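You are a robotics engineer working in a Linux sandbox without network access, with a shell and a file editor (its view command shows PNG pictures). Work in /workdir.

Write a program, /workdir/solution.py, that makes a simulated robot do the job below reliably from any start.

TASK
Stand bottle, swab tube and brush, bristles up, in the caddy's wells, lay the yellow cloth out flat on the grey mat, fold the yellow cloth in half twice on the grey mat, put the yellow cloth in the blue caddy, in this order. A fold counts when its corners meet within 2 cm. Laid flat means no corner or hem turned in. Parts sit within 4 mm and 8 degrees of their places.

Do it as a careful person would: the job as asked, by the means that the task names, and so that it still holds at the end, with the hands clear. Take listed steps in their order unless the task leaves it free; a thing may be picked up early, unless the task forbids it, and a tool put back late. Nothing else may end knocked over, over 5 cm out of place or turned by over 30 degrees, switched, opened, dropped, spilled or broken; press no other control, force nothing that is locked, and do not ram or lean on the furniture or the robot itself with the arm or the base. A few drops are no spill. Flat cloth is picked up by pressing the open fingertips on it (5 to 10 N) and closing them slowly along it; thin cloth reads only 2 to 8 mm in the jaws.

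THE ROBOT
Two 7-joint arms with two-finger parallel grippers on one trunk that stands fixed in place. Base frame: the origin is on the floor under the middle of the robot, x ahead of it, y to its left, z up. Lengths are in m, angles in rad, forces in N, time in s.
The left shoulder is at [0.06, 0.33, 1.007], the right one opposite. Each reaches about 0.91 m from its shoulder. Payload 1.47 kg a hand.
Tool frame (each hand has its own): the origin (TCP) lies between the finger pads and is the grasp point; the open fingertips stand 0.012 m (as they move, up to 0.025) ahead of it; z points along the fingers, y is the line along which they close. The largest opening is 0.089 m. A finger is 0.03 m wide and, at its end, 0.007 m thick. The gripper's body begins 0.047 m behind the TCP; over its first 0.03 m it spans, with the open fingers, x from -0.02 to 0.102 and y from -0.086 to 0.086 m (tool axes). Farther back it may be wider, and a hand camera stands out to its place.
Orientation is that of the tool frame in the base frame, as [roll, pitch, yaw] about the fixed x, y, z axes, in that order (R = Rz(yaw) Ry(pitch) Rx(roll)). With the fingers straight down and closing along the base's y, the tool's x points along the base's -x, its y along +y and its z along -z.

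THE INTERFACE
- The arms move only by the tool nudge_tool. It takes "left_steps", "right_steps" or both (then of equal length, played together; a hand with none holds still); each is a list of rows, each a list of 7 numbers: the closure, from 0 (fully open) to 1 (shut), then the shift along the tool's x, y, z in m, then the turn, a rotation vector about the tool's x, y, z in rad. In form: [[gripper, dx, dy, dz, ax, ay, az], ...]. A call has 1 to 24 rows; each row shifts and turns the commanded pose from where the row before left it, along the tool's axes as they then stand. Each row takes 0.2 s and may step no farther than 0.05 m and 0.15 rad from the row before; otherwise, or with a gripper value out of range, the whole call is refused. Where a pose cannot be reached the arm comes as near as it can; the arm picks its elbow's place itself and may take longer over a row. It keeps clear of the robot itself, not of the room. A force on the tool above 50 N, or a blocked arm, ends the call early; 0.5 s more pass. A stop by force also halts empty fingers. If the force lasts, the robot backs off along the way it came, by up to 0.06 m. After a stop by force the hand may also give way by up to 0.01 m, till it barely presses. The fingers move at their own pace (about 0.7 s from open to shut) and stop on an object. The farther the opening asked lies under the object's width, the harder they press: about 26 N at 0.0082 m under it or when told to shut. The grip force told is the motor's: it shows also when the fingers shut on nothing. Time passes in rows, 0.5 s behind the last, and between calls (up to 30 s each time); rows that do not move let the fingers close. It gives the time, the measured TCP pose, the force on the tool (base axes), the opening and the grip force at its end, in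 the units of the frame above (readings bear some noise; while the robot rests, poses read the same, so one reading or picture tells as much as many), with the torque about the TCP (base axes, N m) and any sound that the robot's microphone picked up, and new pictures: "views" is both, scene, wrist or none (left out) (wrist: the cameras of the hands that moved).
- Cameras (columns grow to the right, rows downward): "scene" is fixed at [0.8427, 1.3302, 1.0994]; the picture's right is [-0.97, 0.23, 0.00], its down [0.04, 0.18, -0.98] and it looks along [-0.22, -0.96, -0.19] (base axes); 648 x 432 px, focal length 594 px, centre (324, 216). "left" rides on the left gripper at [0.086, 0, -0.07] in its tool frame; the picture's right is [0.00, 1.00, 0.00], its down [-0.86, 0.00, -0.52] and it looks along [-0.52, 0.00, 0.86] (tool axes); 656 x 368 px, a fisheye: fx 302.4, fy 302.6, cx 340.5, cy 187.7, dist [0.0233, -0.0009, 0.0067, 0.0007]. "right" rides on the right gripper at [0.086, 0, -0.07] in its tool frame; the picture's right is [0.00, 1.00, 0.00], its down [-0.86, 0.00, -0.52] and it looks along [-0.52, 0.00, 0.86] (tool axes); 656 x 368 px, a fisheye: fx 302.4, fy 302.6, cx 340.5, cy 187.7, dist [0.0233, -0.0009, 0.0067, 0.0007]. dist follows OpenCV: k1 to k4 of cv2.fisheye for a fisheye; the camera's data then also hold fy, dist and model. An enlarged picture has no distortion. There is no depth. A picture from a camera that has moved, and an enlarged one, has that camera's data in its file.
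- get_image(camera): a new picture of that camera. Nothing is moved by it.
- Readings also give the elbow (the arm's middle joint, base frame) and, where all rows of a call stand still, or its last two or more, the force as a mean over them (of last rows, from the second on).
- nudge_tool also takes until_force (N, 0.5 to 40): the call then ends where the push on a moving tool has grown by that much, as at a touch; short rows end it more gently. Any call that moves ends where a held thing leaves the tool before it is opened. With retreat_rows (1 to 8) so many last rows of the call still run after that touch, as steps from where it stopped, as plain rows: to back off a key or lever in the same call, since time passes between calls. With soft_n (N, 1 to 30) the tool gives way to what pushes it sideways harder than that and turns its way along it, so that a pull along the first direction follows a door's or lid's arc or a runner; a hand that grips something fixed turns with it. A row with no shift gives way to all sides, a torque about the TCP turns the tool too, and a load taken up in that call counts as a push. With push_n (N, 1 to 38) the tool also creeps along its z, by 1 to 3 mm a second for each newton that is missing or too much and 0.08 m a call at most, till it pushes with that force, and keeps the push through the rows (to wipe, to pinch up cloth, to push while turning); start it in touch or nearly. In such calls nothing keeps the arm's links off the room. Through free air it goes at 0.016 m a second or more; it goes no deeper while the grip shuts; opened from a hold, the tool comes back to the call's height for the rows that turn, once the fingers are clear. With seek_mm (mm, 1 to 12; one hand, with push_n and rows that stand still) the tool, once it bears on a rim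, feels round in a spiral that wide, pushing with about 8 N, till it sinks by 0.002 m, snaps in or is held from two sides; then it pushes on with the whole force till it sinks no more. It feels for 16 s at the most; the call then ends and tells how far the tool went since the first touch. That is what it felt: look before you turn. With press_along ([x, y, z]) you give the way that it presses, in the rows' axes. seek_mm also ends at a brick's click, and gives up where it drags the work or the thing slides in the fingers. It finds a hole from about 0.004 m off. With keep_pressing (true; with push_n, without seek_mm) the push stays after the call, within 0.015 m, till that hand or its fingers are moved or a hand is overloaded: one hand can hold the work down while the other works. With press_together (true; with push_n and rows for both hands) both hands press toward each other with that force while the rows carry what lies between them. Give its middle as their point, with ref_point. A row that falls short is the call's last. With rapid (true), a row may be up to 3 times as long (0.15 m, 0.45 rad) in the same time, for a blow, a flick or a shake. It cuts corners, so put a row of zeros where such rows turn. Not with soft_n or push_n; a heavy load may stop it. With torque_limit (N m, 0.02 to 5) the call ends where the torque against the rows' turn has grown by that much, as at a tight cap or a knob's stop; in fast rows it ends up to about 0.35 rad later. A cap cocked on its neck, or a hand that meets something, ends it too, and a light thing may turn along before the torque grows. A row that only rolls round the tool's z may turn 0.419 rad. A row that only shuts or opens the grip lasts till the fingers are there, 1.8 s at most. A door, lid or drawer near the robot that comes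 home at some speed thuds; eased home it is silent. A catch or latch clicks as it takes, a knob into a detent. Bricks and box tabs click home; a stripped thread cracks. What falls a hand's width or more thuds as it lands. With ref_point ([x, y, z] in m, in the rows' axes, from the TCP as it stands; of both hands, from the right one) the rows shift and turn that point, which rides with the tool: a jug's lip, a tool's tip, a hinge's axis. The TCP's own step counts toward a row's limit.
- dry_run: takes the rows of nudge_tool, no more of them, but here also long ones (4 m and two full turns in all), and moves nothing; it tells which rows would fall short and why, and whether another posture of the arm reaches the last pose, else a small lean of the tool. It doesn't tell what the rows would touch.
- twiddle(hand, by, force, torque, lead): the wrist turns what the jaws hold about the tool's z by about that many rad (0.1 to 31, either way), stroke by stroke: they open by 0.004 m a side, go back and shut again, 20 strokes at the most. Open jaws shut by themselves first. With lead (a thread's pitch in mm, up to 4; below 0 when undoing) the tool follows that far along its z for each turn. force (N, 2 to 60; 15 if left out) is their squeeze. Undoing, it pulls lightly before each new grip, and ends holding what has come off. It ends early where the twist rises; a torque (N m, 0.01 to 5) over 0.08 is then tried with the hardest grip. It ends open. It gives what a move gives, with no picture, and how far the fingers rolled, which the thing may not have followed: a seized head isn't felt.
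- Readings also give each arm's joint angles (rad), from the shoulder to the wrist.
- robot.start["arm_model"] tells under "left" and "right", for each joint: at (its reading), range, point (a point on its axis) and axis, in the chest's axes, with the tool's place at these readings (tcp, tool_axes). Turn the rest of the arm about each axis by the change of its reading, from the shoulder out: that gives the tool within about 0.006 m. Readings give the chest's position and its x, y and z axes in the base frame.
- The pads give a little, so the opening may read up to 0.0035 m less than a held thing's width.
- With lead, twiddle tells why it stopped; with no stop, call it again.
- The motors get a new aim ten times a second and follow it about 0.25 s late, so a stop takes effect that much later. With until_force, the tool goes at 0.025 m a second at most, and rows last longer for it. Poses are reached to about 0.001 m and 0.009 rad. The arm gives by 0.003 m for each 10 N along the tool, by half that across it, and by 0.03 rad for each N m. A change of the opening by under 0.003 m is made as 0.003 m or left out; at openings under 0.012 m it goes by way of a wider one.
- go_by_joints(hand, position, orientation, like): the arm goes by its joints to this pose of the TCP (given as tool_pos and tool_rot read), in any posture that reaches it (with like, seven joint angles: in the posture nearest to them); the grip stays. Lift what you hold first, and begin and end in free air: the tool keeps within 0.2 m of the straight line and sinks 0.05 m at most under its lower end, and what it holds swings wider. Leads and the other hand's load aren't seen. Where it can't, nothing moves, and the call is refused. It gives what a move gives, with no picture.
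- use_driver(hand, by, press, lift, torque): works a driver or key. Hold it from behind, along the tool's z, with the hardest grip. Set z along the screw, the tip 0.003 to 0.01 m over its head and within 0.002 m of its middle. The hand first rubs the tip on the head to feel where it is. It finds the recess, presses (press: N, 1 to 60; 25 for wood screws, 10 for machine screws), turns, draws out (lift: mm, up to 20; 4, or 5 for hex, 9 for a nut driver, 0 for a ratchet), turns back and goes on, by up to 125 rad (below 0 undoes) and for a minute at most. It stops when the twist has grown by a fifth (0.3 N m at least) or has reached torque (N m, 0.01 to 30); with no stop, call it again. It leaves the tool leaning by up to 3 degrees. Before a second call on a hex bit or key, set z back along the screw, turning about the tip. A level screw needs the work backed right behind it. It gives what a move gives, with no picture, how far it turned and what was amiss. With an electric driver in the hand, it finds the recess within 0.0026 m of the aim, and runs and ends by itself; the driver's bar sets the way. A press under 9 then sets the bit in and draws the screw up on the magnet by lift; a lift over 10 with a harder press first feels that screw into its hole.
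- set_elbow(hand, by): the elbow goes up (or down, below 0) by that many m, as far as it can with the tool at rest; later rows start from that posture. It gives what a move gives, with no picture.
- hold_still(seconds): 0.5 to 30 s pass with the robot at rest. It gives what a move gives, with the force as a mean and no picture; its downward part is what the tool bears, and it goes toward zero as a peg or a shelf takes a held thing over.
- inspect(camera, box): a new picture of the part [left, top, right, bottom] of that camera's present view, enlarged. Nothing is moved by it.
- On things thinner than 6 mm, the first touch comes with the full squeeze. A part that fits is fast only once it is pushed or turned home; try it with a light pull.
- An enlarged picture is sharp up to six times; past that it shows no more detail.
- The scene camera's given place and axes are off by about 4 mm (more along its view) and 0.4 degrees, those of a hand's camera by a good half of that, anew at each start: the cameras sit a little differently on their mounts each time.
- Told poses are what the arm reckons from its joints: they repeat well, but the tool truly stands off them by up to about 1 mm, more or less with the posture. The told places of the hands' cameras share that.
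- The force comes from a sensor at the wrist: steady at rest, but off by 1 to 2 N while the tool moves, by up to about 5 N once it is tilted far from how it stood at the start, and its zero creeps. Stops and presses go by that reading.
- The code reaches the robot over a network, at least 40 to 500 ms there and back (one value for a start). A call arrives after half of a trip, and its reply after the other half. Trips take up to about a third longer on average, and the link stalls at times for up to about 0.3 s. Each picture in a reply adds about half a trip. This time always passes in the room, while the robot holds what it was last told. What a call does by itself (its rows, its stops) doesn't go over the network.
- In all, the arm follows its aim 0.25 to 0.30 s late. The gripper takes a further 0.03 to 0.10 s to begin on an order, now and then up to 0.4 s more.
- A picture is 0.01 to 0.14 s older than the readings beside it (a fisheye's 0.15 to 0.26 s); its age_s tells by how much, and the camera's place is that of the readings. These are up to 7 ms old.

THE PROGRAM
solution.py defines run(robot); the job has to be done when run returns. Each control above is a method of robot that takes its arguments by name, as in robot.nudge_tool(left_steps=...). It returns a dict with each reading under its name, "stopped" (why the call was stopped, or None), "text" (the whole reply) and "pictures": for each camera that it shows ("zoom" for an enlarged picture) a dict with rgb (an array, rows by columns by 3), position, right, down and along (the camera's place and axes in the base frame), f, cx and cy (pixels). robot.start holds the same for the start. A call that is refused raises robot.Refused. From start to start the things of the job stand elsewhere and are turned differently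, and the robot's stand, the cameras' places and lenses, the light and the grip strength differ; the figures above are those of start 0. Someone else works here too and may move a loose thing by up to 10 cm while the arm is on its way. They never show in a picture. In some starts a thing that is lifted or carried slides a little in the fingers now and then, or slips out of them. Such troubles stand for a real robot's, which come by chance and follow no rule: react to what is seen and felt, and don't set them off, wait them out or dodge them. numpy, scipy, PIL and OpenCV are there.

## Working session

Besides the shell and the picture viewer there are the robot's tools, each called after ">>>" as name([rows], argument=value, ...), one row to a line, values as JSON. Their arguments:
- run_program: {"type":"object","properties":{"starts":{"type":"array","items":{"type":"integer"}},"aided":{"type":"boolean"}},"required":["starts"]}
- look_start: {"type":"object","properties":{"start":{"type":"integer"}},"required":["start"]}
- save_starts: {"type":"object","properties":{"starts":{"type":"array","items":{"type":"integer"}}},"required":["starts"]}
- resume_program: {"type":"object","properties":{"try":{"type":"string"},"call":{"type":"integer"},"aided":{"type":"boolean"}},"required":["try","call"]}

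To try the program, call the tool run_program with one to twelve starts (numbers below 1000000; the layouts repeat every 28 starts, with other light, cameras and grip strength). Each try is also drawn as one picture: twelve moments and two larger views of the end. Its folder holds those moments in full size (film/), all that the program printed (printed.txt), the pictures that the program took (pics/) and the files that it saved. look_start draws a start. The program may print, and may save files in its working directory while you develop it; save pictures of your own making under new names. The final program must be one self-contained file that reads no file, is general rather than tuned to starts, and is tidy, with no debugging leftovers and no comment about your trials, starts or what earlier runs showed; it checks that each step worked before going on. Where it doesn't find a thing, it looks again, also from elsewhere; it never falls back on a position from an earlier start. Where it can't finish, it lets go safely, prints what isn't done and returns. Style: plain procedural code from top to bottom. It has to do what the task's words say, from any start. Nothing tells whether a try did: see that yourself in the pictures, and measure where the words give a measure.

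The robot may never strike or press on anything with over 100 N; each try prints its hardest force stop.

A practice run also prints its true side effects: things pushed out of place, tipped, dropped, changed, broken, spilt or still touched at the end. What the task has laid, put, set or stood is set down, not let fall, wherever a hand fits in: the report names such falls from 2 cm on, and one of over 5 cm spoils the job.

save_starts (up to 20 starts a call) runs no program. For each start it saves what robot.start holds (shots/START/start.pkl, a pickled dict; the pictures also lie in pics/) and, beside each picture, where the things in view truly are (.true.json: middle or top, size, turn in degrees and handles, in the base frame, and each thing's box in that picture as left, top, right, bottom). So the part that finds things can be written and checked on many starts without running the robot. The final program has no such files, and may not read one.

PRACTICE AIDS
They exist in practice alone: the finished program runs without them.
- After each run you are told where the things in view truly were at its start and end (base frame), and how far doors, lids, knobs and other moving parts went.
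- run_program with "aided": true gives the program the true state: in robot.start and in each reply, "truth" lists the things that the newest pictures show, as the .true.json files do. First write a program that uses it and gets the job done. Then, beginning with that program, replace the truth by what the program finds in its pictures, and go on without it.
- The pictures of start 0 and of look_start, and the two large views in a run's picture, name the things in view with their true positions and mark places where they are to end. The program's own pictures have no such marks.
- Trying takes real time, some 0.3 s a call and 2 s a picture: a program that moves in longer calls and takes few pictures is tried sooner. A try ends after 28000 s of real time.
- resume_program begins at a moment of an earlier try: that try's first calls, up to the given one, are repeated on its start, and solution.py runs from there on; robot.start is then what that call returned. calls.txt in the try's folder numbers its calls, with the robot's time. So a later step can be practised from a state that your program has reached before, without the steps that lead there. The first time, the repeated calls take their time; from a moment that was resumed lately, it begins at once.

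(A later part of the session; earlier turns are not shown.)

```bash
cd /workdir; cat src/items.py
```

```text
# ---------------------------------------------------------------- bottle, swab tube and brush

# All lengths run from the foot. mark: the middle of the coloured part; hold: where the fingers take it.
ITEMS = {
    "bottle": {"well": 0, "radius": 0.02, "length": 0.101, "colour": "red", "mark": 0.093, "mark_radius": 0.0106, "hold": 0.066, "back": -0.25},
    "swab tube": {"well": 1, "radius": 0.0135, "length": 0.088, "colour": "green", "mark": 0.07, "mark_radius": 0.0127, "hold": 0.066, "back": -0.2},
    "brush": {"well": 2, "radius": 0.0075, "length": 0.128, "colour": "brown", "mark": 0.118, "mark_radius": 0.0065, "hold": 0.079, "back": 0.0},
}
HANDLE = 0.094  # the length of the brush's black handle
WELL_DEPTH = 0.037
CLEAR = 0.022  # the room kept under a carried thing


def floor_at(xy):
    """The height of what a thing rests on there: the mat, the tray or the bench."""
    mat = WORLD["mat"]
    if max(abs((xy[:2] - mat[:2]) @ toward(mat[2] + a)) for a in (0, np.pi / 2)) < MAT / 2:
        return WORLD["table"] + 0.002
    return WORLD["table"] + (0.004 if norm(xy[:2] - tray()[0]) < 0.12 else 0.0)


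def standing(foot):
    return {"foot": foot, "axis": UP, "stands": True}


def lying(name, foot, way):
    return {"foot": vec(foot, floor_at(foot) + ITEMS[name]["radius"]), "axis": vec(way, 0), "stands": False}


def middle_of(name, item):
    return (item["foot"] + item["axis"] * ITEMS[name]["length"] / 2)[:2]


def see_brush(cam, centre, half, res):
    """The lying brush: a small brown tuft with a dark, straight handle leading away from it."""
    view = top_view(cam, floor_at(centre) + 0.0075, centre, half, res)
    shade = cv2.GaussianBlur(np.log(view["rgb"].max(2) + 0.03), (0, 0), 0.0006 / res)
    mark, best = ITEMS["brush"]["mark"], (0.12, None)
    along = np.linspace(0.008, HANDLE - 0.008, 14)[:, None] - mark

    def darkness(tuft, angles, gap):
        way, side = toward(angles).T[:, None], toward(angles + np.pi / 2).T[:, None]
        line = tuft + along * way
        steps = [sample(view, shade, line + k * (0.0075 + gap) * side) - sample(view, shade, line + k * (0.0075 - gap) * side) for k in (-1, 1)]
        return (np.clip(np.minimum(*steps), -0.2, 0.5) * sample(view, view["seen"], line) * (line[..., 0] > WORLD["edge"] - 0.02)).mean(-1)

    for patch in patches(view, opened(view, coloured(view, "brown") & ~coloured(view, "cloth"), 0.005), 0.00009)[:25]:
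        points = places(view, patch)
        if np.ptp(points, axis=0).max() > 0.05 or points[:, 0].mean() < WORLD["edge"]:
            continue
        tuft, angles = points.mean(0), np.linspace(-np.pi, np.pi, 180)
        angle = angles[np.argmax(darkness(tuft, angles, 0.005))]
        angles = angle + np.linspace(-0.12, 0.12, 25)
        for at in tuft + np.outer(np.linspace(-0.005, 0.005, 11), toward(angle + np.pi / 2)):
            score = darkness(at, angles, 0.004) + darkness(at, angles, 0.002)
            if score.max() / 2 > best[0]:
                way = toward(angles[np.argmax(score)])
                best = (score.max() / 2, lying("brush", at - mark * way, way))
    return best[1]


def see_mark(cam, name, centre, half, res, foot_z):
    """Where the coloured part of a standing thing is and how wide it looks, as a share of its true width."""
    spec = ITEMS[name]
    view = top_view(cam, foot_z + spec["mark"], centre, half, res)
    found = patches(view, opened(view, coloured(view, spec["colour"]), 0.003), 0.6 * spec["mark_radius"] ** 2)
    if not found:
        return None, 0
    first = places(view, found[0]).mean(0)
    mask = np.any([m for m in found if norm(places(view, m).mean(0) - first) < 0.05], 0)
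    top = (cam["position"][2] - foot_z - spec["length"]) / (cam["position"][2] - view["z"])
    return places(view, mask).mean(0), ndimage.distance_transform_edt(ndimage.binary_fill_holes(mask)).max() * res * top / spec["mark_radius"]


def see_fallen(cam, name, centre):
    """A bottle or tube that lies on its side: the coloured part gives its place, the outline its direction."""
    spec = ITEMS[name]
    view = top_view(cam, floor_at(centre) + spec["radius"], centre, 0.16, 0.0007)
    found = patches(view, opened(view, coloured(view, spec["colour"]), 0.003), 0.00012)
    if not found:
        return None
    marks = [places(view, m).mean(0) for m in found[:2]]
    if name == "swab tube" and len(marks) == 2:
        way = unit(marks[1] - marks[0])
        return lying(name, marks[1] - 0.082 * way, way)
    shade = cv2.GaussianBlur(np.log(view["rgb"].mean(2) + 0.03), (0, 0), 1)
    s = np.linspace(0.008, spec["mark"] - 0.025, 20)[:, None]
    scores = []
    angles = np.linspace(0, 2 * np.pi, 180, endpoint=False)
    for a in angles:
        line, side = marks[0] + (s - spec["mark"]) * toward(a), toward(a + np.pi / 2)
        steps = [sample(view, shade, line + k * (spec["radius"] + 0.002) * side) - sample(view, shade, line + k * (spec["radius"] - 0.002) * side)
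                 for k in (-1, 1)]
        scores.append(sum(np.sqrt(np.median(np.abs(step))) for step in steps))
    way = toward(angles[np.argmax(ndimage.gaussian_filter1d(scores, 1.5, mode="wrap"))])
    return lying(name, marks[0] - spec["mark"] * way, way)


def glimpse(cam, name):
    """A thing's rough pose from a wide view, or None."""
    if name == "brush":
        return see_brush(cam, *BENCH, 0.0015)
    xy, _ = see_mark(cam, name, *BENCH, 0.0015, WORLD["table"])
    return None if xy is None else standing(vec(xy, floor_at(xy)))


def note_obstacles(cam):
    """Remember what stands about in this view, as (x, y, radius, top) posts."""
    for name in ITEMS:
        item = glimpse(cam, name)
        if item is not None and name not in WORLD["done"]:
            WORLD["things"][name] = item
    view = top_view(cam, WORLD["table"] + 0.01, *BENCH, 0.012)
    cloth = patches(view, coloured(view, "yellow"), 0.004)
    if cloth:
        depth = ndimage.distance_transform_edt(cloth[0])[cloth[0]] * view["res"]
        WORLD["heap"] = np.column_stack([places(view, cloth[0]), np.full(len(depth), 0.006), WORLD["table"] + np.minimum(0.06, 1.5 * depth)])


def obstacles(name):
    posts = [np.array([[0, 0, 0, 0.0]]), WORLD["heap"]]
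    for key, item in WORLD["things"].items():
        spec = ITEMS[key]
        for s in [] if key == name else np.linspace(0, spec["length"], 1 if item["stands"] else 9):
            top = item["foot"][2] + (spec["length"] if item["stands"] else spec["radius"])
            posts.append([vec((item["foot"] + s * item["axis"])[:2], spec["radius"], top)])
    middle, ahead = tray()
    side = ahead[::-1] * [-1, 1]
    for t in np.linspace(-1, 1, 15):
        for a, b in ((t, -1), (t, 1), (-1, t), (1, t), (1.25, t), (1.5, t)):
            posts.append([vec(middle + 0.106 * (a * ahead + b * side), 0.004, WORLD["table"] + BLOCK)])
    return np.vstack(posts)


def hand_points(opening):
    """Points on the outside of the fingers, the gripper's body and its camera, in the tool frame."""
    half = opening / 2
    body = [[x, side * y, z] for side in (-1, 1) for x in (-0.015, 0, 0.015)
            for y, z in ((half, 0.024), (half + 0.008, 0.024), (half + 0.012, 0), (half + 0.025, -0.025), (half + 0.042, -0.047))]
    body += [[x, y, -0.047] for x in (0.03, 0.065, 0.102) for y in (-0.02, 0.02)]
    return np.array(body + [[-0.04, y, -0.09] for y in (-0.05, 0, 0.05)])


def clearance(p, R, opening, posts):
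    """The least gap between the open hand and the posts."""
    points = p + hand_points(opening) @ R.T
    beside = np.linalg.norm(points[:, None, :2] - posts[:, :2], axis=2) - posts[:, 2]
    return float(np.maximum(beside, points[:, None, 2] - posts[:, 3]).min())


def grip_pose(name, item, heading, tilt):
    spec, R = ITEMS[name], lean(heading, tilt)
    spot = item["foot"] + spec["hold"] * item["axis"]
    if item["stands"]:
        return spot - 0.006 * R[:, 2], R
    low = floor_at(spot) + max(0.0012, spec["radius"] - 0.012)
    return vec((spot - 0.02 * R[:, 2])[:2], low + tip_drop(R, 2 * spec["radius"])), R


def choose_grip(hand, name, item, upright):
    """The best way for a hand to take a thing, as (heading, tilt), or None. upright: it is to go into its well."""
    spec, out = ITEMS[name], outward(hand, item["foot"])
    if item["stands"]:
        turns = np.linspace(-0.7, 0.7, 5) if upright else np.linspace(-1.6, 1.6, 17)
        ways = [(out + t, tilt) for t in turns for tilt in ([LOOK_TILT] if upright else [LOOK_TILT, 0.25, 0, 0.8])]
    elif upright:
        ways = [(bearing(item["axis"]), spec["back"])] if -1.3 < wrap(bearing(item["axis"]) - out) < -0.7 and item.get("laid") else []
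    else:
        ways = [(bearing(item["axis"]), tilt) for tilt in (0, 0.3, 0.6)]
        if abs(wrap(ways[0][0] - out)) > 2.3:
            ways = [(heading + np.pi, tilt) for heading, tilt in ways]
    posts, best = obstacles(name), (-np.inf, None)
    for heading, tilt in ways:
        p, R = grip_pose(name, item, heading, tilt)
        room = clearance(p, R, 2 * spec["radius"] + 0.024, posts)
        turn = abs(wrap(heading - out))
        score = min(room, 0.02) - 0.002 * turn * (1 + 2 * tilt) - 0.002 * abs(tilt - (LOOK_TILT if item["stands"] else 0))
        if min(spare_reach(hand, p, R), spare_reach(hand, p + 0.05 * UP, R)) > 0.008 and turn < 2.5 and score > best[0]:
            best = (score, (heading, tilt))
    return best[1]


def look_at_item(hand, name, item):
    """Look down on a thing from close by till it is under the camera; None if it is not there."""
    spec = ITEMS[name]
    xy = middle_of(name, item)
    for _ in range(4):
        cam = look(hand, xy, 0.27)
        below = cam["position"][:2]
        item = see_brush(cam, xy, 0.2, 0.0006) if name == "brush" else None
        if item is None:
            at, size = see_mark(cam, name, xy, 0.07 if name == "brush" else 0.16, 0.0005, floor_at(xy))
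            if at is None or name == "brush" and not 0.75 < size < 1.6:
                return None
            item = standing(vec(at, floor_at(at))) if size > 0.82 or name == "brush" else see_fallen(cam, name, at)
            if size > 1.2:
                item["foot"][2] = WORLD["table"] + BLOCK
        if item is None:
            return None
        moved, xy = norm(middle_of(name, item) - xy), middle_of(name, item)
        if norm(xy - below) < 0.025 or moved < 0.004:
            WORLD["things"][name] = item
            return item
    return None


def worker_for(xy):
    return min(HANDS, key=lambda h: norm(xy - SHOULDER[h][:2]) - (0.08 if h == "right" else 0))


def find_item(name):
    """Look for a thing where it was last known, then all over the bench."""
    item = known = WORLD["things"].pop(name, None)
    views = [(hand, *v) for pair in zip(*map(survey_poses, HANDS)) for hand, v in zip(HANDS, pair)]
    for view in [None, *views]:
        if view is not None:
            note_obstacles(look(*view))
            item = WORLD["things"].pop(name, None)
        if item is not None:
            item = look_at_item(worker_for(middle_of(name, item)), name, item)
            if item is not None:
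                item["laid"] = known is not None and known.get("laid") and norm(item["foot"] - known["foot"]) < 0.03
                return item
    raise Trouble(f"the {name} was not found")


def holds(hand):
    return width(hand) > 0.008


def take(hand, name, item, heading, tilt):
    """Grip a thing and lift it a little; returns its foot and axis in the tool frame, or None."""
    spec = ITEMS[name]
    p, R = grip_pose(name, item, heading, tilt)
    make_room(hand, p)
    GRIP[hand] = closure(2 * spec["radius"] + 0.024)
    rise = spec["length"] - spec["hold"] + 0.04 if item["stands"] else 2 * spec["radius"] + 0.025
    travel(hand, p + rise * UP, R, over=0.15, rest=2)
    cam = picture(hand)
    if item["stands"]:
        at, _ = see_mark(cam, name, item["foot"], 0.05, 0.0005, item["foot"][2])
        there = at is not None and norm(at - item["foot"][:2]) < 0.009
    else:
        mark = item["foot"] + spec["mark"] * item["axis"]
        there = any(coloured(top_view(cam, mark[2] + up, mark, 0.006, 0.0005), spec["colour"]).mean() > 0.2
                    for up in ([0] if item["laid"] else np.arange(0, 0.05, 0.01)))
    if not there:
        print('not there', item)  # DEV
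        return None
    if go(hand, p, R, step=0.01, until_force=5) and pose(hand)[0][2] > p[2] + 0.004:
        show('bumped', hand)  # DEV
        shift(hand, rise * UP)
        return None
    if name == "brush" and not item["stands"]:
        shift(hand, -0.008 * UP, step=0.002, until_force=1.5)
    else:
        go(hand, p, R)
    jaws(hand, closure(2 * spec["radius"] + 0.003), rows=2)
    jaws(hand, 1.0, rows=2)
    p, R = pose(hand)
    show('gripped', hand)  # DEV
    if abs(width(hand) - 2 * spec["radius"] + 0.001) > 0.005:
        let_go(hand, name)
        return None
    shift(hand, CLEAR * UP)
    return (item["foot"] - p) @ R * [1, 0, 1], unit(item["axis"] @ R * [1, 0, 1])


def let_go(hand, name):
    jaws(hand, closure(2 * ITEMS[name]["radius"] + 0.018), rows=3)
    R = pose(hand)[1]
    if R[2, 2] > -0.6:
        shift(hand, -0.05 * R[:, 2], step=0.02)
    go(hand, within_reach(hand, pose(hand)[0] + 0.08 * UP, R), step=0.03)


def carry_way(name, held, start, goal, lane, ramp):
    """Tool poses from start to goal that keep beyond x = lane and just clear of what is on the way, and their cost."""
    spec, posts = ITEMS[name], obstacles(name)
    rim = [held[0] + s * held[1] + spec["radius"] * k * d for s in np.linspace(0, spec["length"], 6) for k in (-1, 1)
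           for d in (vec(0, 1, 0), np.cross(held[1], [0, 1, 0]))]
    body = np.vstack([hand_points(2 * spec["radius"]), rim])
    (p0, R0), (p1, R1) = start, goal
    spin = Rot.from_matrix(R0.T @ R1).as_rotvec()
    corners = np.array([p0[:2], *(vec(max(p[0], lane), p0[1] + t * (p1[1] - p0[1])) for p, t in ((p0, ramp), (p1, 0.9))), p1[:2]])
    run = np.cumsum(vec(0, np.linalg.norm(np.diff(corners, axis=0), axis=1) + 1e-6))
    count = int(max(run[-1] / 0.018, norm(spin) / 0.089)) + 1
    upright = (R0 @ held[1])[2] > 0.7
    way, heights = [], []
    for t in np.linspace(0, 1, count + 1):
        xy, R = vec(*(np.interp(t * run[-1], run, corners[:, i]) for i in range(2))), R0 @ rotv(min(t * count * 0.089 / max(norm(spin), 1e-6), 1) * spin if not upright else t * spin)
        points = body @ R.T + vec(xy, 0)
        near = np.linalg.norm(points[:, None, :2] - posts[:, :2], axis=2) < posts[:, 2] + 0.02
        heights.append((np.where(near, posts[:, 3], WORLD["table"] + 0.002).max(1) + CLEAR - points[:, 2]).max())
        way.append((xy, R))
    heights[-1] = max(heights[-1], p1[2])
    heights = [max(z - 0.012 * max(abs(i - k) - 1, 0) for i, z in enumerate(heights)) for k in range(count + 1)]
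    way = [(vec(xy, z), R) for (xy, R), z in zip(way, heights)]
    margin = 0.2 if upright else 0.11
    return way, sum(0.02 + p[2] - min(p0[2], p1[2]) + max(0, WORLD["edge"] + margin - p[0]) for p, R in way)


def carry(hand, name, held, foot, R):
    """Take a held thing to where its foot is at foot, low and away from the bench's edge; False if it got lost."""
    goal = (foot - R @ held[0], R)
    ways = [carry_way(name, held, pose(hand), goal, WORLD["edge"] + lane, ramp) for lane in (0, 0.08, 0.11, 0.15, 0.2) for ramp in (0.1, 0.5)]
    way = min(ways, key=lambda w: w[1] + sum(spare_reach(hand, *at) < 0.005 for at in w[0]))[0]
    make_room(hand, goal[0])
    move({hand: way + [goal]}, step=0.023, turn=0.09, rest=2)
    show('carried', hand)  # DEV
    if holds(hand) and not NOW["stopped"] and norm(pose(hand)[0] - goal[0]) < 0.008:
        return True
    WORLD["things"][name] = standing(vec(pose(hand)[0][:2], WORLD["table"]))
    if holds(hand):
        set_down(hand, name)
    else:
        shift(hand, 0.08 * UP)
    park(hand, plain=True)
    return False


def set_down(hand, name):
    """Lower a held thing till it bears, then let it go."""
    shift(hand, (WORLD["table"] + 0.015 - pose(hand)[0][2]) * UP, step=0.004, until_force=3)
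    show('set down', hand)  # DEV
    let_go(hand, name)


def hand_over_place(hand, name, stands, tilt):
    """A free spot on the mat that this hand reaches with ease, and the right one too with its grip for the well."""
    posts = obstacles(name)

    def merit(xy):
        leans = {hand: lean(outward(hand, xy), tilt)}, {"right": lean(outward("right", xy) - 1.0, 0.5 if stands else ITEMS[name]["back"])}
        reach = [spare_reach(h, vec(xy, WORLD["table"] + z), R) for way in leans for h, R in way.items() for z in (0.035, 0.15 if stands else 0.09)]
        return min(0.07, (np.linalg.norm(posts[:, :2] - xy, axis=1) - posts[:, 2]).min()) + 2 * min(0, min(reach) - 0.025)

    return max((on_mat(x, y) for x in ((0, -0.05, -0.1) if stands else (-0.08, -0.11)) for y in (-0.07, -0.1, -0.13, -0.02)), key=merit)


def pass_on(hand, name, item, way):
    """Move a thing to the mat, standing or lying so that the right hand can take it for its well."""
    spec, xy = ITEMS[name], hand_over_place(hand, name, item["stands"], way[1])
    held = take(hand, name, item, *way)
    if held is None:
        return
    if item["stands"]:
        R = lean(outward(hand, xy), way[1])
        there = standing(vec(xy, floor_at(xy)))
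    else:
        aim = outward("right", xy) - 1.0
        if abs(wrap(way[0] - bearing(item["axis"]))) > 1:
            aim = outward(hand, xy) + np.pi / 2
        R = lean(way[0] + aim - bearing(item["axis"]), way[1])
        there = dict(lying(name, xy - (spec["hold"] - 0.01) * toward(aim), toward(aim)), laid=True)
    if carry(hand, name, held, there["foot"] + CLEAR * UP, R):
        set_down(hand, name)
        WORLD["things"][name] = there


def refresh_wells(cam, k, slack):
    """Measure the wells anew from a view of well k, if it has moved by more than slack; False if it is not near where it was."""
    found = fit_well(cam, WORLD["wells"][k], WELL_RADIUS[k])
    print('well', k, WORLD["wells"][k], found, NOW['right_joint angles'])  # DEV
    if found is not None and norm(found - WORLD["wells"][k]) > slack:
        WORLD["wells"] += found - WORLD["wells"][k]
    return found is not None


def lower_into_well(hand, over, R):
    """Lower the held thing from over its well, and feel round for the hole if it bears on the rim; returns how deep it went."""
    go(hand, vec(over[:2], pose(hand)[0][2]), R, step=0.02, rest=2)
    if not holds(hand):
        return 0.0
    go(hand, over - (WELL_DEPTH + 0.005) * UP, R, step=0.004, until_force=3.5)
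    show(f'in depth {over[2] - pose(hand)[0][2]:.4f}', hand)  # DEV
    if holds(hand) and over[2] - pose(hand)[0][2] < 0.008:
        jaws(hand, 1.0, rows=3, push_n=8, seek_mm=6, press_along=(-UP @ R).tolist())
        show(f'in depth {over[2] - pose(hand)[0][2]:.4f} seek', hand)  # DEV
        if over[2] - pose(hand)[0][2] > 0.008:
            WORLD["wells"][:, :2] += (pose(hand)[0] - over)[:2] / 2
    return over[2] - pose(hand)[0][2]


def stand_in_well(name, item, way):
    hand, k = "right", ITEMS[name]["well"]
    held = take(hand, name, item, *way)
    if held is None:
        return
    well, heading = WORLD["wells"][k], outward(hand, WORLD["wells"][k])
    if item["stands"]:
        R, back = lean(heading, way[1]), -0.045 * toward(heading)
    else:
        # Turning it up with the fingers still pointing sideways keeps the wrist above the hand.
        heading -= 0.5
        R, back = lean(heading, way[1] + np.pi / 2), -0.13 * toward(heading) + 0.075 * toward(heading - np.pi / 2)
        if not carry(hand, name, held, vec(middle_of(name, item), item["foot"][2] + CLEAR), lean(way[0], way[1] + np.pi / 2)):
            return
    if not carry(hand, name, held, well + vec(back, CLEAR + 0.008), R):
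        return
    if not (item["stands"] or NOW[hand + "_joint angles"][5] > 0.3) or not refresh_wells(picture(hand), k, 0.002 if item["stands"] else 0.0035):
        put_back(hand, name, item, held, way)
        park(hand, plain=True)
        find_wells_again()
        return
    well = WORLD["wells"][k]
    depth = lower_into_well(hand, well - R @ held[0] - (0 if item["stands"] else 0.0018) * R[:, 2], R)
    if depth > 0.008 or not holds(hand):
        let_go(hand, name)
        WORLD["things"][name] = standing(well - WELL_DEPTH * UP)
    else:
        shift(hand, CLEAR * UP)
        put_back(hand, name, item, (held[0] + min(depth, 0) * held[1], held[1]), way)


def put_back(hand, name, item, held, way):
    """Return a held thing to where it was taken, for a fresh grip."""
    turned = (vec(middle_of(name, item), item["foot"][2] + CLEAR), lean(way[0], way[1] + np.pi / 2))
    if (item["stands"] or carry(hand, name, held, *turned)) and carry(hand, name, held, item["foot"] + CLEAR * UP, lean(*way)):
        set_down(hand, name)
        WORLD["things"][name] = item


def in_well(name):
    """Look whether a thing stands in its well, top up and all the way down."""
    spec = ITEMS[name]
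    foot = WORLD["wells"][spec["well"]] - WELL_DEPTH * UP
    cam = look("right", foot, 0.29)
    at, size = see_mark(cam, name, foot, 0.04, 0.0004, foot[2])
    print('in well?', name, at, size, foot)  # DEV
    return at is not None and norm(at - foot[:2]) < 0.009 and 0.75 < size < (1.5 if name == "brush" else 1.15)


def near_its_well(name, within):
    item = WORLD["things"].get(name)
    return item is not None and item["stands"] and norm((item["foot"] - WORLD["wells"][ITEMS[name]["well"]])[:2]) < within


def put_away(name):
    for _ in range(12):
        item = find_item(name)
        print(name, middle_of(name, item), item["stands"], (truth(name.split()[-1]) or {}).get('centre'))  # DEV
        if near_its_well(name, 0.11):
            find_wells_again()
        hand = worker_for(middle_of(name, item))
        way = choose_grip(hand, name, item, True) if hand == "right" else None
        level = not item["stands"] or len({floor_at(item["foot"] + [0, y, 0]) for y in (-0.02, 0.02)}) == 1
        if way is not None and level and not near_its_well(name, 0.008):
            stand_in_well(name, item, way)
        elif not near_its_well(name, 0.008):
            ways = [(h, choose_grip(h, name, item, False)) for h in (hand, other(hand))]
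            hand, way = next(((h, w) for h, w in ways if w is not None), (None, None))
            if way is None:
                raise Trouble(f"the {name} is out of reach")
            pass_on(hand, name, item, way)
        if near_its_well(name, 0.008) and in_well(name):
            WORLD["done"].append(name)
            return
    raise Trouble(f"the {name} did not go into its well")


def get_ready():
    """Bring the arms into their plain posture and measure the bench, the mat and the caddy."""
    for hand in HANDS:
        unwind(hand, *view_pose(hand, *next(survey_poses(hand))))
    find_mat()
    WORLD["table"] = feel_height("right", on_mat(-0.11, -0.11)) - 0.002
    WORLD["table_doubt"] = 0.0005
    print('table', WORLD["table"], WORLD["mat"], WORLD["edge"])  # DEV
    calibrate_on_wells()
    note_obstacles(look("left", *next(survey_poses("left"))))
```

```bash
cd /workdir; cat tools/cl.sh tools/f3.py tools/snaps.py tools/zoomc.py tools/packets.py; ls runs | tail -20; ls runs/059_start3; ls runs/059_start3/* | head -50; nproc
```

```text
#!/bin/bash
# cl.sh RUN START [from-pattern] : the cloth part of a log, short
sed -n '/done brush/,$p' runs/$1_start$2/log.txt | grep -vE "^park|caddy box|moment|pressed|nipped|hover|^\[.*done|in well" | sed -E 's/stop= \| //; s/np.float64//g; s/array//g; s/open [0-9.]* top [0-9.]* //; s/ gf=[^|]*//g; s/0\.([0-9]{3})[0-9]+/.\1/g; s/  */ /g' | tr -d "'" | cut -c1-${3:-150}
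import sys,re,glob,numpy as np
# per second fold: top corners minus bottom corners (dx,dy,z) at each stage
for f in sorted(glob.glob(f'/workdir/runs/{sys.argv[1]}_*/log.txt'),key=lambda f:int(f.split('start')[1].split('/')[0])):
    L=open(f).read().splitlines(); out=None; last=None
    for l in L:
        m=re.search(r'@(\w+|in tray) open.*?(\[\[.*\]\])',l)
        if out and '] down' in l: out+=' w'+'/'.join(str(round(float(x)*1e3,1)) for x in re.findall(r'w=([0-9.]+)',l))
        if not m: continue
        c=np.array(eval(m.group(2)))
        if m.group(1)=='down':
            top=np.argsort(last[:,1])[:2]; bot=np.argsort(last[:,1])[2:]; y0=last[bot,1].mean()
            if out: print(out)
            out=f.split('/')[-2]+' '+(re.search(r"'short': ([0-9.]+)",L[0]) or [0,''])[1]; n=0
        if out and n<7:
            b=c[bot].mean(0); n+=1
            if m.group(1) not in ('down','in tray'): out+=f" |{m.group(1)[:3]} b{b[1]-y0:+.0f} "*1 if b[1]>0 and abs(b[1]-y0)<60 else f" |{m.group(1)[:3]} "
            if m.group(1) not in ('down','in tray'): out+=' '.join(f"{c[k,0]-b[0]:.0f},{c[k,1]-b[1]:.0f},{c[k,2]}" for k in top)
            elif m.group(1)=='down': out+=f" b{b[1]-y0:+.0f}"
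        last=c
    if out: print(out)
import sys,pickle; sys.path.insert(0,'/workdir/tools')
from off import *
use(globals(),'base','bench')
def draw(f,centre=None,half=0.22,res=0.0014):
    cam,t,hands=pickle.load(open(f,'rb'))[:3]
    v=top_view(cam,0.745,centre if centre is not None else t['centre'],half,res)
    im=u8(v)
    for k,c in enumerate(t['own_corners']):
        cv2.circle(im,px(v,c),2,(255,0,0),-1); cv2.putText(im,f"{k}"+(f":{(c[2]-0.741)*1000:.0f}" if c[2]>0.7465 else ''),px(v,c),0,0.4,(0,0,255),1)
    cv2.putText(im,f.split('/')[-2][4:]+' '+f.split('snap_')[-1][:-4]+f" {t['lies_open']}",(2,12),0,0.4,(255,0,255),1)
    return im
if __name__=='__main__':
    cols=int(sys.argv[1]); half=float(sys.argv[2]); res=float(sys.argv[3])
    sheet([draw(f,None,half,res) for f in sys.argv[4:]],cols)
import sys,pickle; sys.path.insert(0,'/workdir/tools')
from off import *
use(globals(),'base','bench')
k=int(sys.argv[1]); ims=[]
for f in sys.argv[2:]:
    cam,t,hands=pickle.load(open(f,'rb'))[:3]
    c=np.array(t['own_corners']); v=top_view(cam,0.745,c[k],0.06,0.0005); im=u8(v)
    cv2.circle(im,px(v,c[k]),2,(255,0,0),-1); cv2.putText(im,f.split('snap_')[-1][:-4]+f' z{(c[k,2]-0.74)*1e3:.0f}',(2,12),0,0.4,(255,0,255),1); ims.append(im)
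sheet(ims,6)
import sys,pickle,glob; sys.path.insert(0,'/workdir/tools')
from off import *
use(globals(),'base','bench','cloth_see')
WORLD.update(table=0.74,edge=0.495)
rows=[];ims=[];seen=set()
for f in sorted(sum([glob.glob(f'/workdir/runs/{a}/snap_*[op].pkl') for a in sys.argv[1:]],[])):
    cam,t,hands=pickle.load(open(f,'rb'))[:3]
    if t is None or t['lies_open']>0.33: continue
    c=np.array(t['own_corners'])
    worst=max(norm(c[i]-c[j]) for i in range(4) for j in range(i))
    if worst>0.07 or str(np.round(c,2)) in seen: continue
    seen.add(str(np.round(c,2)))
    v=see_cloth(cam,np.array(t['centre'][:2]),0.12,0.001,0.008)
    if v is None: continue
    size=folded_box(v)[3]
    sh=np.log(v['rgb'][...,0]+0.03); m=v['mask'].astype(np.float32); inner=ndimage.distance_transform_edt(v['mask'])
    w=(inner>3).astype(np.float32)
    g=lambda s: cv2.GaussianBlur(sh*w,(0,0),s)/np.maximum(cv2.GaussianBlur(w,(0,0),s),1e-3)
    dog=np.abs(g(1.5)-g(6))
    feats=[dog[inner>k].max() for k in (6,12,18,25)]
    rows.append((worst,f.split('/')[-2].replace('start','')+' '+f[-7:-4],size-0.149,v['area']/size.prod(),feats,cam['position'][2]))
    im=u8(v)
    for k,p in enumerate(c): cv2.circle(im,px(v,p),1,(255,0,0),-1)
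    cv2.putText(im,rows[-1][1]+f' {worst*1000:.0f}mm',(2,12),0,0.4,(255,0,255),1); ims.append((worst,im))
for r in sorted(rows,key=lambda r:r[0]): print(f"{r[0]*1000:3.0f} {r[1]:12s} {np.round(r[2]*1000)} {r[3]:.3f} {np.round(r[4],2)} z={r[5]:.2f}")
sheet([i for _,i in sorted(ims,key=lambda r:r[0])],8)
056_start19
057_start19
058_start19
059_start0
059_start1
059_start10
059_start11
059_start2
059_start3
059_start4
059_start5
059_start6
059_start7
059_start8
059_start9
060_start11
061_start1
062_start5
063_start5
064_start5
calls.txt
film
film.png
log.txt
pics
printed.txt
snap_01o.pkl
snap_02k.pkl
snap_03o.pkl
snap_04o.pkl
snap_05o.pkl
snap_06o.pkl
snap_07o.pkl
snap_08o.pkl
snap_09o.pkl
solution.py
runs/059_start3/calls.txt
runs/059_start3/film.png
runs/059_start3/log.txt
runs/059_start3/printed.txt
runs/059_start3/snap_01o.pkl
runs/059_start3/snap_02k.pkl
runs/059_start3/snap_03o.pkl
runs/059_start3/snap_04o.pkl
runs/059_start3/snap_05o.pkl
runs/059_start3/snap_06o.pkl
runs/059_start3/snap_07o.pkl
runs/059_start3/snap_08o.pkl
runs/059_start3/snap_09o.pkl
runs/059_start3/solution.py

runs/059_start3/film:
00_0s.png
01_27s.png
02_56s.png
03_81s.png
04_105s.png
05_135s.png
06_183s.png
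07_227s.png
08_281s.png
09_352s.png
10_467s.png
11_566s.png

runs/059_start3/pics:
000_left.json
000_left.png
000_right.json
000_right.png
000_scene.json
000_scene.png
005_right.json
005_right.png
012_right.json
012_right.png
014_right.json
014_right.png
017_right.json
017_right.png
019_right.json
019_right.png
022_right.json
022_right.png
024_left.json
024_left.png
2
```

```bash
cd /workdir; python3 tools/f3.py 059; cat tools/off.py; sed -n '/ridge/,$p' runs/059_start3/log.txt | cut -c1-220 | head -70
```

```text
059_start0 0.012 b-6 w6.0/4.5 |fol b+8 -10,3,19 -6,6,19 |pat b+8 -10,3,18 -6,7,19 |pat b+7 -10,6,14 -7,11,15 |06o b+7 -10,6,14 -7,11,15 |07o -8,5,16 -8,8,16
059_start3 0.016 b-8 w4.7/2.7 |fol b+6 -6,-0,22 -4,12,19 |pat b+6 -6,2,22 -4,14,19 |pat b+6 -6,2,22 -4,14,19 |08o b+6 -6,2,22 -4,14,19 |09o -4,2,23 -7,6,24
059_start4 0.016 b-4 w2.7/2.7 |fol b+4 -102,-154,24 -8,-14,19 |pat b+5 -100,-134,24 -12,18,17 |pat b+5 -98,-133,23 -12,18,17 |06o b+5 -98,-133,23 -12,18,17 |07o -81,116,14 -47,144,1 |08k b-6 -118,-196,8 -176,-186,3
059_start6 0.019 b-4 w2.4/2.1 |fol b-2 -7,-10,22 -135,-180,10 |pat b-2 -8,-2,24 -142,-171,9 |pat b-2 -9,6,18 -142,-170,9 |end b-2 -9,6,18 -142,-170,9
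059_start7 0.019 b-5 w5.2/4.3 |fol b+3 0,-15,23 -4,-8,23 |pat b+3 0,-15,23 -3,-5,23 |pat b+3 0,-9,14 -3,1,17 |08o b+3 0,-9,14 -3,1,17 |09o -3,-10,16 -8,0,21
059_start8 0.016 b-4 w6.5/4.3 |fol b+1 -12,19,14 -8,23,7 |pat b+1 -10,18,15 -8,24,7 |pat b+1 -11,20,12 -10,24,7 |06o b+1 -11,20,12 -10,24,7 |07o -12,20,15 -10,24,11
059_start9 0.019 b-2 w4.3/5.9 |fol b+28 -2,-14,21 -5,-4,20 |pat b+28 -2,-14,19 -5,-2,19 |pat b+28 -2,-10,15 -5,-0,16 |07o b+28 -2,-10,15 -5,-0,16 |08o -2,-9,16 -5,0,18
059_start10 0.012 b-4 w5.6/4.6 |fol b+5 -6,-8,25 -8,-4,21 |pat b+5 -6,-6,25 -8,-2,22 |pat b+5 -6,4,19 -10,8,20 |10o b+5 -6,4,19 -10,8,20 |11o -10,-2,25 -16,4,26
# offline access to the program's functions and to saved pictures
import json,glob,numpy as np,cv2,os
from PIL import Image
from scipy.spatial.transform import Rotation as Rot
def use(g,*names):
    for n in names: exec(compile(open(f'/workdir/src/{n}.py').read(),n,'exec'),g)
    g['WORLD'].update(table=0.74,table_doubt=0.001); np.set_printoptions(precision=4,suppress=True,linewidth=200)
C=np.array([[0,1,0],[-0.8567,0,-0.5158],[-0.5158,0,0.8567]])
def load(path,opening=0.089):
    cam=json.load(open(path.replace('.png','.json')))
    cam={k:(np.array(v) if isinstance(v,list) else v) for k,v in cam.items()}
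    cam['rgb']=np.array(Image.open(path).convert('RGB'))
    R=np.array([cam['right'],cam['down'],cam['along']]).T@C
    cam['tool']=(cam['position']-R@np.array([0.086,0,-0.07]),R); cam['opening']=opening
    return cam
def u8(view):
    im=np.clip(view['rgb']*215,0,255).astype(np.uint8); im[~view['seen']]//=2; im[~view['seen'],0]+=90; return np.ascontiguousarray(im)
def px(view,xy):
    r,c=(np.asarray(xy)[:2]-view['origin'])/view['res']; return int(round(c)),int(round(r))
def sheet(ims,cols,path='/workdir/out/t.jpg'):
    h=max(i.shape[0] for i in ims); w=max(i.shape[1] for i in ims)
    m=np.zeros((h*((len(ims)+cols-1)//cols),w*cols,3),np.uint8)
    for k,i in enumerate(ims): m[k//cols*h:k//cols*h+i.shape[0],k%cols*w:k%cols*w+i.shape[1]]=i
    Image.fromarray(m).save(path,quality=90)
[438.0] ridge stop= | l p=[0.6972 0.2211 0.7684] w=0.0031 gf=3.4 F=[-1.1, -0.4, 8.5] | r p=[ 0.71   -0.0372  0.7681] w=0.0027 gf=4.8 F=[-1.1, -1.8, 7.3]
park left [0.468, -0.489, -0.873, 2.466, -0.284, 0.506, -0.227]
  @07o open 0.53 top 0.751 [[714,230,11],[713,-68,4],[712,-69,3],[710,228,3]] {'03': 9, '12': 2}
LOOK folds 1 area 0.496 t=456
   folded? 1 [0.001 0.002] 0.98 ruffle 0.026
park right [0.517, -0.532, -0.597, 2.576, -0.499, 0.51, 0.279]
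[476.2] pressed stop= | l p=[ 0.6886 -0.0538  0.7689] w=0.0382 gf=0.0 F=[2.3, 0.7, 5.3]
    moment [-0.05, 0.09, 0.01] tipz 0.7451
[476.2] pressed stop= | r p=[ 0.5707 -0.0529  0.7685] w=0.0382 gf=1.1 F=[-3.1, -1.9, 6.2]
    moment [-0.07, 0.1, 0.04] tipz 0.7556
[478.5] nipped stop= | l p=[ 0.6858 -0.0385  0.7697] w=0.0062 gf=8.4 F=[-0.2, -2.9, 6.4]
    moment [0.03, 0.12, 0.03] tipz 0.7453
[478.5] nipped stop= | r p=[ 0.5735 -0.0359  0.7686] w=0.0047 gf=3.2 F=[0.5, -2.9, 5.3]
    moment [0.08, -0.03, 0.09] tipz 0.7555
  @down open 0.24 top 0.791 [[713,221,10],[710,177,33],[706,172,28],[710,221,3]] {'01': 50, '02': 53, '03': 8, '12': 8, '13': 53, '23': 55}
[487.5] down stop= | l p=[0.6885 0.196  0.7884] w=0.0047 gf=27.8 F=[-0.7, 0.1, 0.2] | r p=[0.5735 0.1868 0.7963] w=0.0027 gf=28.3 F=[1.0, -0.7, 0.1]
  @folded open 0.26 top 0.767 [[711,240,4],[706,247,19],[704,235,22],[710,231,3]] {'01': 17, '02': 20, '03': 9, '12': 13, '13': 23, '23': 20}
park right [0.265, -0.471, -0.347, 2.59, -0.23, 0.464, 0.079]
  @patted open 0.27 top 0.763 [[711,240,3],[706,249,19],[704,237,22],[710,231,3]] {'01': 19, '02': 20, '03': 9, '12': 13, '13': 24, '23': 21}
  @patted open 0.27 top 0.762 [[711,240,3],[706,249,19],[705,237,22],[710,231,3]] {'01': 19, '02': 20, '03': 9, '12': 12, '13': 24, '23': 21}
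park left [0.073, -0.356, -0.483, 2.47, 0.126, 0.494, -0.524]
  @08o open 0.27 top 0.762 [[711,240,3],[706,249,19],[705,237,22],[710,231,3]] {'01': 19, '02': 20, '03': 9, '12': 12, '13': 24, '23': 21}
LOOK folds 2 area 0.256 t=520
   folded? 2 [0.0041 0.007 ] 0.953 ruffle 0.031
park left [0.072, -0.356, -0.482, 2.466, 0.124, 0.497, -0.52]
park left [0.072, -0.356, -0.482, 2.466, 0.124, 0.497, -0.52]
caddy box [ 0.6763 -0.2382] [1. 0.] 0.27449999999999997 0.22049999999999997
[542.3] corner stop= | r p=[0.5833 0.1004 0.7668] w=0.0051 gf=5.7 F=[0.2, -0.6, 3.5]
  @in tray open 0.23 top 0.784 [[695,-171,9],[690,-166,24],[694,-170,23],[701,-174,5]] {'01': 17, '02': 14, '03': 8, '12': 6, '13': 23, '23': 20}
  @09o open 0.26 top 0.765 [[695,-170,8],[691,-165,24],[694,-169,23],[701,-172,5]] {'01': 17, '02': 15, '03': 7, '12': 5, '13': 23, '23': 20}
LOOK folds 2 area 0.245 t=556
   folded? 2 [0.0016 0.0025] 0.955 ruffle 0.030
caddy box [ 0.6763 -0.2382] [1. 0.] 0.27449999999999997 0.2204999694824219
in well? bottle [ 0.7814 -0.1771] 0.9745898149435908 [ 0.7843 -0.1762  0.7432]
in well? swab tube [ 0.7821 -0.246 ] 0.9890899692302809 [ 0.7843 -0.2457  0.7432]
in well? brush [ 0.7822 -0.3062] 0.8864882174979477 [ 0.7843 -0.3057  0.7432]
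park left [0.07, -0.356, -0.48, 2.468, 0.124, 0.497, -0.52]
park right [-0.632, -0.522, 0.546, 2.574, 0.616, 0.536, -0.531]
All is in the caddy.
  @end open 0.26 top 0.765 [[695,-170,8],[691,-165,24],[694,-169,23],[701,-172,5]] {'01': 17, '02': 15, '03': 7, '12': 5, '13': 23, '23': 20}
real 1312.903718471527 sim 566.4
```

```bash
cd /workdir; for s in 0 3 4 6 7 8 9 10; do echo "== $s"; awk '/folded\? 1/{f=1; print prev2} f&&/pressed|nipped|moment/{print} /@down/{f=0} {prev2=prev1; prev1=$0}' runs/059_start$s/log.txt | sed -E 's/stop= \| //; s/open [0-9.]* top [0-9.]* //' | tr '\n' ' ' | sed -E 's/\[[0-9.]+\] (pressed|nipped)/\n \1/g; s/  +/ /g' | cut -c1-170; echo; done
```

```text
== 0
 @05o [[708,230,15],[710,-64,9],[705,-68,7],[706,226,11]] {'03': 6, '12': 7} 
 pressed l p=[ 0.688 -0.055 0.7683] w=0.0385 gf=0.9 F=[2.1, -0.8, 3.8] moment [0.01, 0.0, 0.0] tipz 0.7445 
 pressed r p=[ 0.569 -0.056 0.7683] w=0.0385 gf=0.7 F=[-4.7, -0.3, 6.9] moment [-0.08, -0.09, -0.11] tipz 0.7554 
 nipped l p=[ 0.6855 -0.0402 0.769 ] w=0.0067 gf=8.4 F=[-0.2, -2.5, 6.5] moment [-0.01, 0.12, 0.04] tipz 0.7446 
 nipped r p=[ 0.572 -0.0403 0.7688] w=0.0067 gf=8.8 F=[0.3, -2.9, 5.0] moment [0.04, -0.2, -0.03] tipz 0.7556 

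== 3
 @07o [[714,230,11],[713,-68,4],[712,-69,3],[710,228,3]] {'03': 9, '12': 2} 
 pressed l p=[ 0.6886 -0.0538 0.7689] w=0.0382 gf=0.0 F=[2.3, 0.7, 5.3] moment [-0.05, 0.09, 0.01] tipz 0.7451 
 pressed r p=[ 0.5707 -0.0529 0.7685] w=0.0382 gf=1.1 F=[-3.1, -1.9, 6.2] moment [-0.07, 0.1, 0.04] tipz 0.7556 
 nipped l p=[ 0.6858 -0.0385 0.7697] w=0.0062 gf=8.4 F=[-0.2, -2.9, 6.4] moment [0.03, 0.12, 0.03] tipz 0.7453 
 nipped r p=[ 0.5735 -0.0359 0.7686] w=0.0047 gf=3.2 F=[0.5, -2.9, 5.3] moment [0.08, -0.03, 0.09] tipz 0.7555 

== 4
 @05o [[716,229,9],[712,-62,6],[710,-66,6],[704,231,3]] {'03': 14, '12': 4} 
 pressed l p=[ 0.6903 -0.0526 0.7692] w=0.0380 gf=0.0 F=[1.6, 0.6, 4.4] moment [-0.15, -0.08, 0.01] tipz 0.7454 
 pressed r p=[ 0.5731 -0.0512 0.7682] w=0.0384 gf=0.5 F=[-3.8, -0.3, 6.2] moment [-0.09, 0.06, -0.07] tipz 0.7553 
 nipped l p=[ 0.6872 -0.0391 0.7699] w=0.0063 gf=3.7 F=[-2.7, -3.1, 8.0] moment [-0.03, 0.01, 0.03] tipz 0.7455 
 nipped r p=[ 0.5761 -0.0351 0.7683] w=0.0027 gf=21.1 F=[1.3, -2.7, 6.2] moment [0.01, -0.14, -0.02] tipz 0.7552 

== 6
 @08o [[716,-70,8],[712,-68,5],[713,230,8],[715,225,7]] {'01': 5, '23': 5} 
 pressed l p=[ 0.6924 -0.0552 0.7694] w=0.0384 gf=0.4 F=[2.5, -0.2, 3.9] moment [0.04, 0.1, 0.02] tipz 0.7457 
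 pressed r p=[ 0.5734 -0.0547 0.7684] w=0.0387 gf=1.8 F=[-4.9, -2.0, 8.7] moment [-0.24, 0.06, -0.12] tipz 0.7555 
 nipped l p=[ 0.6891 -0.0413 0.7699] w=0.0069 gf=5.8 F=[0.7, -3.8, 6.6] moment [0.1, 0.19, 0.04] tipz 0.7456 
 nipped r p=[ 0.5761 -0.0369 0.7688] w=0.0063 gf=5.4 F=[0.4, -3.1, 6.2] moment [0.02, -0.06, 0.03] tipz 0.7557 

== 7
 @07o [[715,229,7],[711,-68,7],[708,-69,6],[711,225,3]] {'03': 7, '12': 3} 
 pressed l p=[ 0.6877 -0.0566 0.7687] w=0.0384 gf=0.0 F=[2.0, 1.1, 4.6] moment [-0.16, -0.02, -0.01] tipz 0.7449 
 pressed r p=[ 0.5692 -0.054 0.7684] w=0.0388 gf=1.8 F=[-6.1, -2.3, 7.8] moment [-0.19, -0.11, -0.04] tipz 0.7554 
 nipped l p=[ 0.6855 -0.0431 0.7692] w=0.0064 gf=9.6 F=[-0.5, -3.2, 6.7] moment [-0.1, 0.05, 0.03] tipz 0.7448 
 nipped r p=[ 0.5712 -0.0364 0.7685] w=0.0048 gf=24.7 F=[-1.2, -2.6, 5.3] moment [0.06, -0.2, 0.09] tipz 0.7552 

== 8
 @05o [[713,276,14],[715,-18,10],[710,-21,8],[711,274,4]] {'03': 10, '12': 6} 
 pressed l p=[ 0.6901 -0.0096 0.7672] w=0.0383 gf=0.4 F=[1.8, 0.4, 4.7] moment [-0.02, -0.01, 0.0] tipz 0.7432 
 pressed r p=[ 0.5757 -0.0092 0.7688] w=0.0383 gf=0.8 F=[-2.8, 0.1, 6.3] moment [-0.17, 0.02, -0.19] tipz 0.7559 
 nipped l p=[0.6879 0.0047 0.7678] w=0.0067 gf=11.9 F=[0.1, -3.1, 6.9] moment [0.01, 0.0, 0.0] tipz 0.7432 
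 nipped r p=[0.5784 0.0075 0.7692] w=0.0043 gf=4.1 F=[-0.5, -1.6, 6.9] moment [-0.07, -0.07, -0.15] tipz 0.7562 

== 9
 @06o [[709,274,20],[715,-21,8],[710,-22,3],[707,270,12]] {'03': 9, '12': 7} 
 pressed l p=[ 0.6843 -0.0101 0.7674] w=0.0376 gf=0.4 F=[1.5, 0.3, 5.4] moment [0.02, -0.01, -0.01] tipz 0.7434 
 pressed r p=[ 0.5719 -0.0103 0.7693] w=0.0380 gf=0.3 F=[-3.6, -0.6, 6.2] moment [-0.1, 0.06, -0.03] tipz 0.7563 
 nipped l p=[0.6818 0.0052 0.7681] w=0.0049 gf=27.9 F=[0.2, -2.6, 6.3] moment [0.02, -0.06, 0.0] tipz 0.7435 
 nipped r p=[0.5753 0.0061 0.7697] w=0.0059 gf=13.6 F=[-0.7, -1.9, 5.5] moment [-0.04, 0.0, -0.02] tipz 0.7566 

== 10
 @09o [[714,229,19],[714,-65,3],[713,-67,3],[710,226,6]] {'03': 14, '12': 2} 
 pressed l p=[ 0.6906 -0.0495 0.7686] w=0.0374 gf=0.0 F=[1.9, 0.2, 3.9] moment [-0.07, 0.0, 0.02] tipz 0.7447 
 pressed r p=[ 0.5713 -0.0494 0.7682] w=0.0385 gf=2.0 F=[-3.8, -3.5, 8.4] moment [-0.14, 0.05, 0.17] tipz 0.7553 
 nipped l p=[ 0.688 -0.0357 0.7689] w=0.0077 gf=8.8 F=[-0.5, -3.4, 6.4] moment [0.05, 0.05, 0.03] tipz 0.7444 
 nipped r p=[ 0.574 -0.0343 0.7684] w=0.0073 gf=4.0 F=[0.7, -5.4, 5.5] moment [-0.02, -0.05, 0.24] tipz 0.7552 
```

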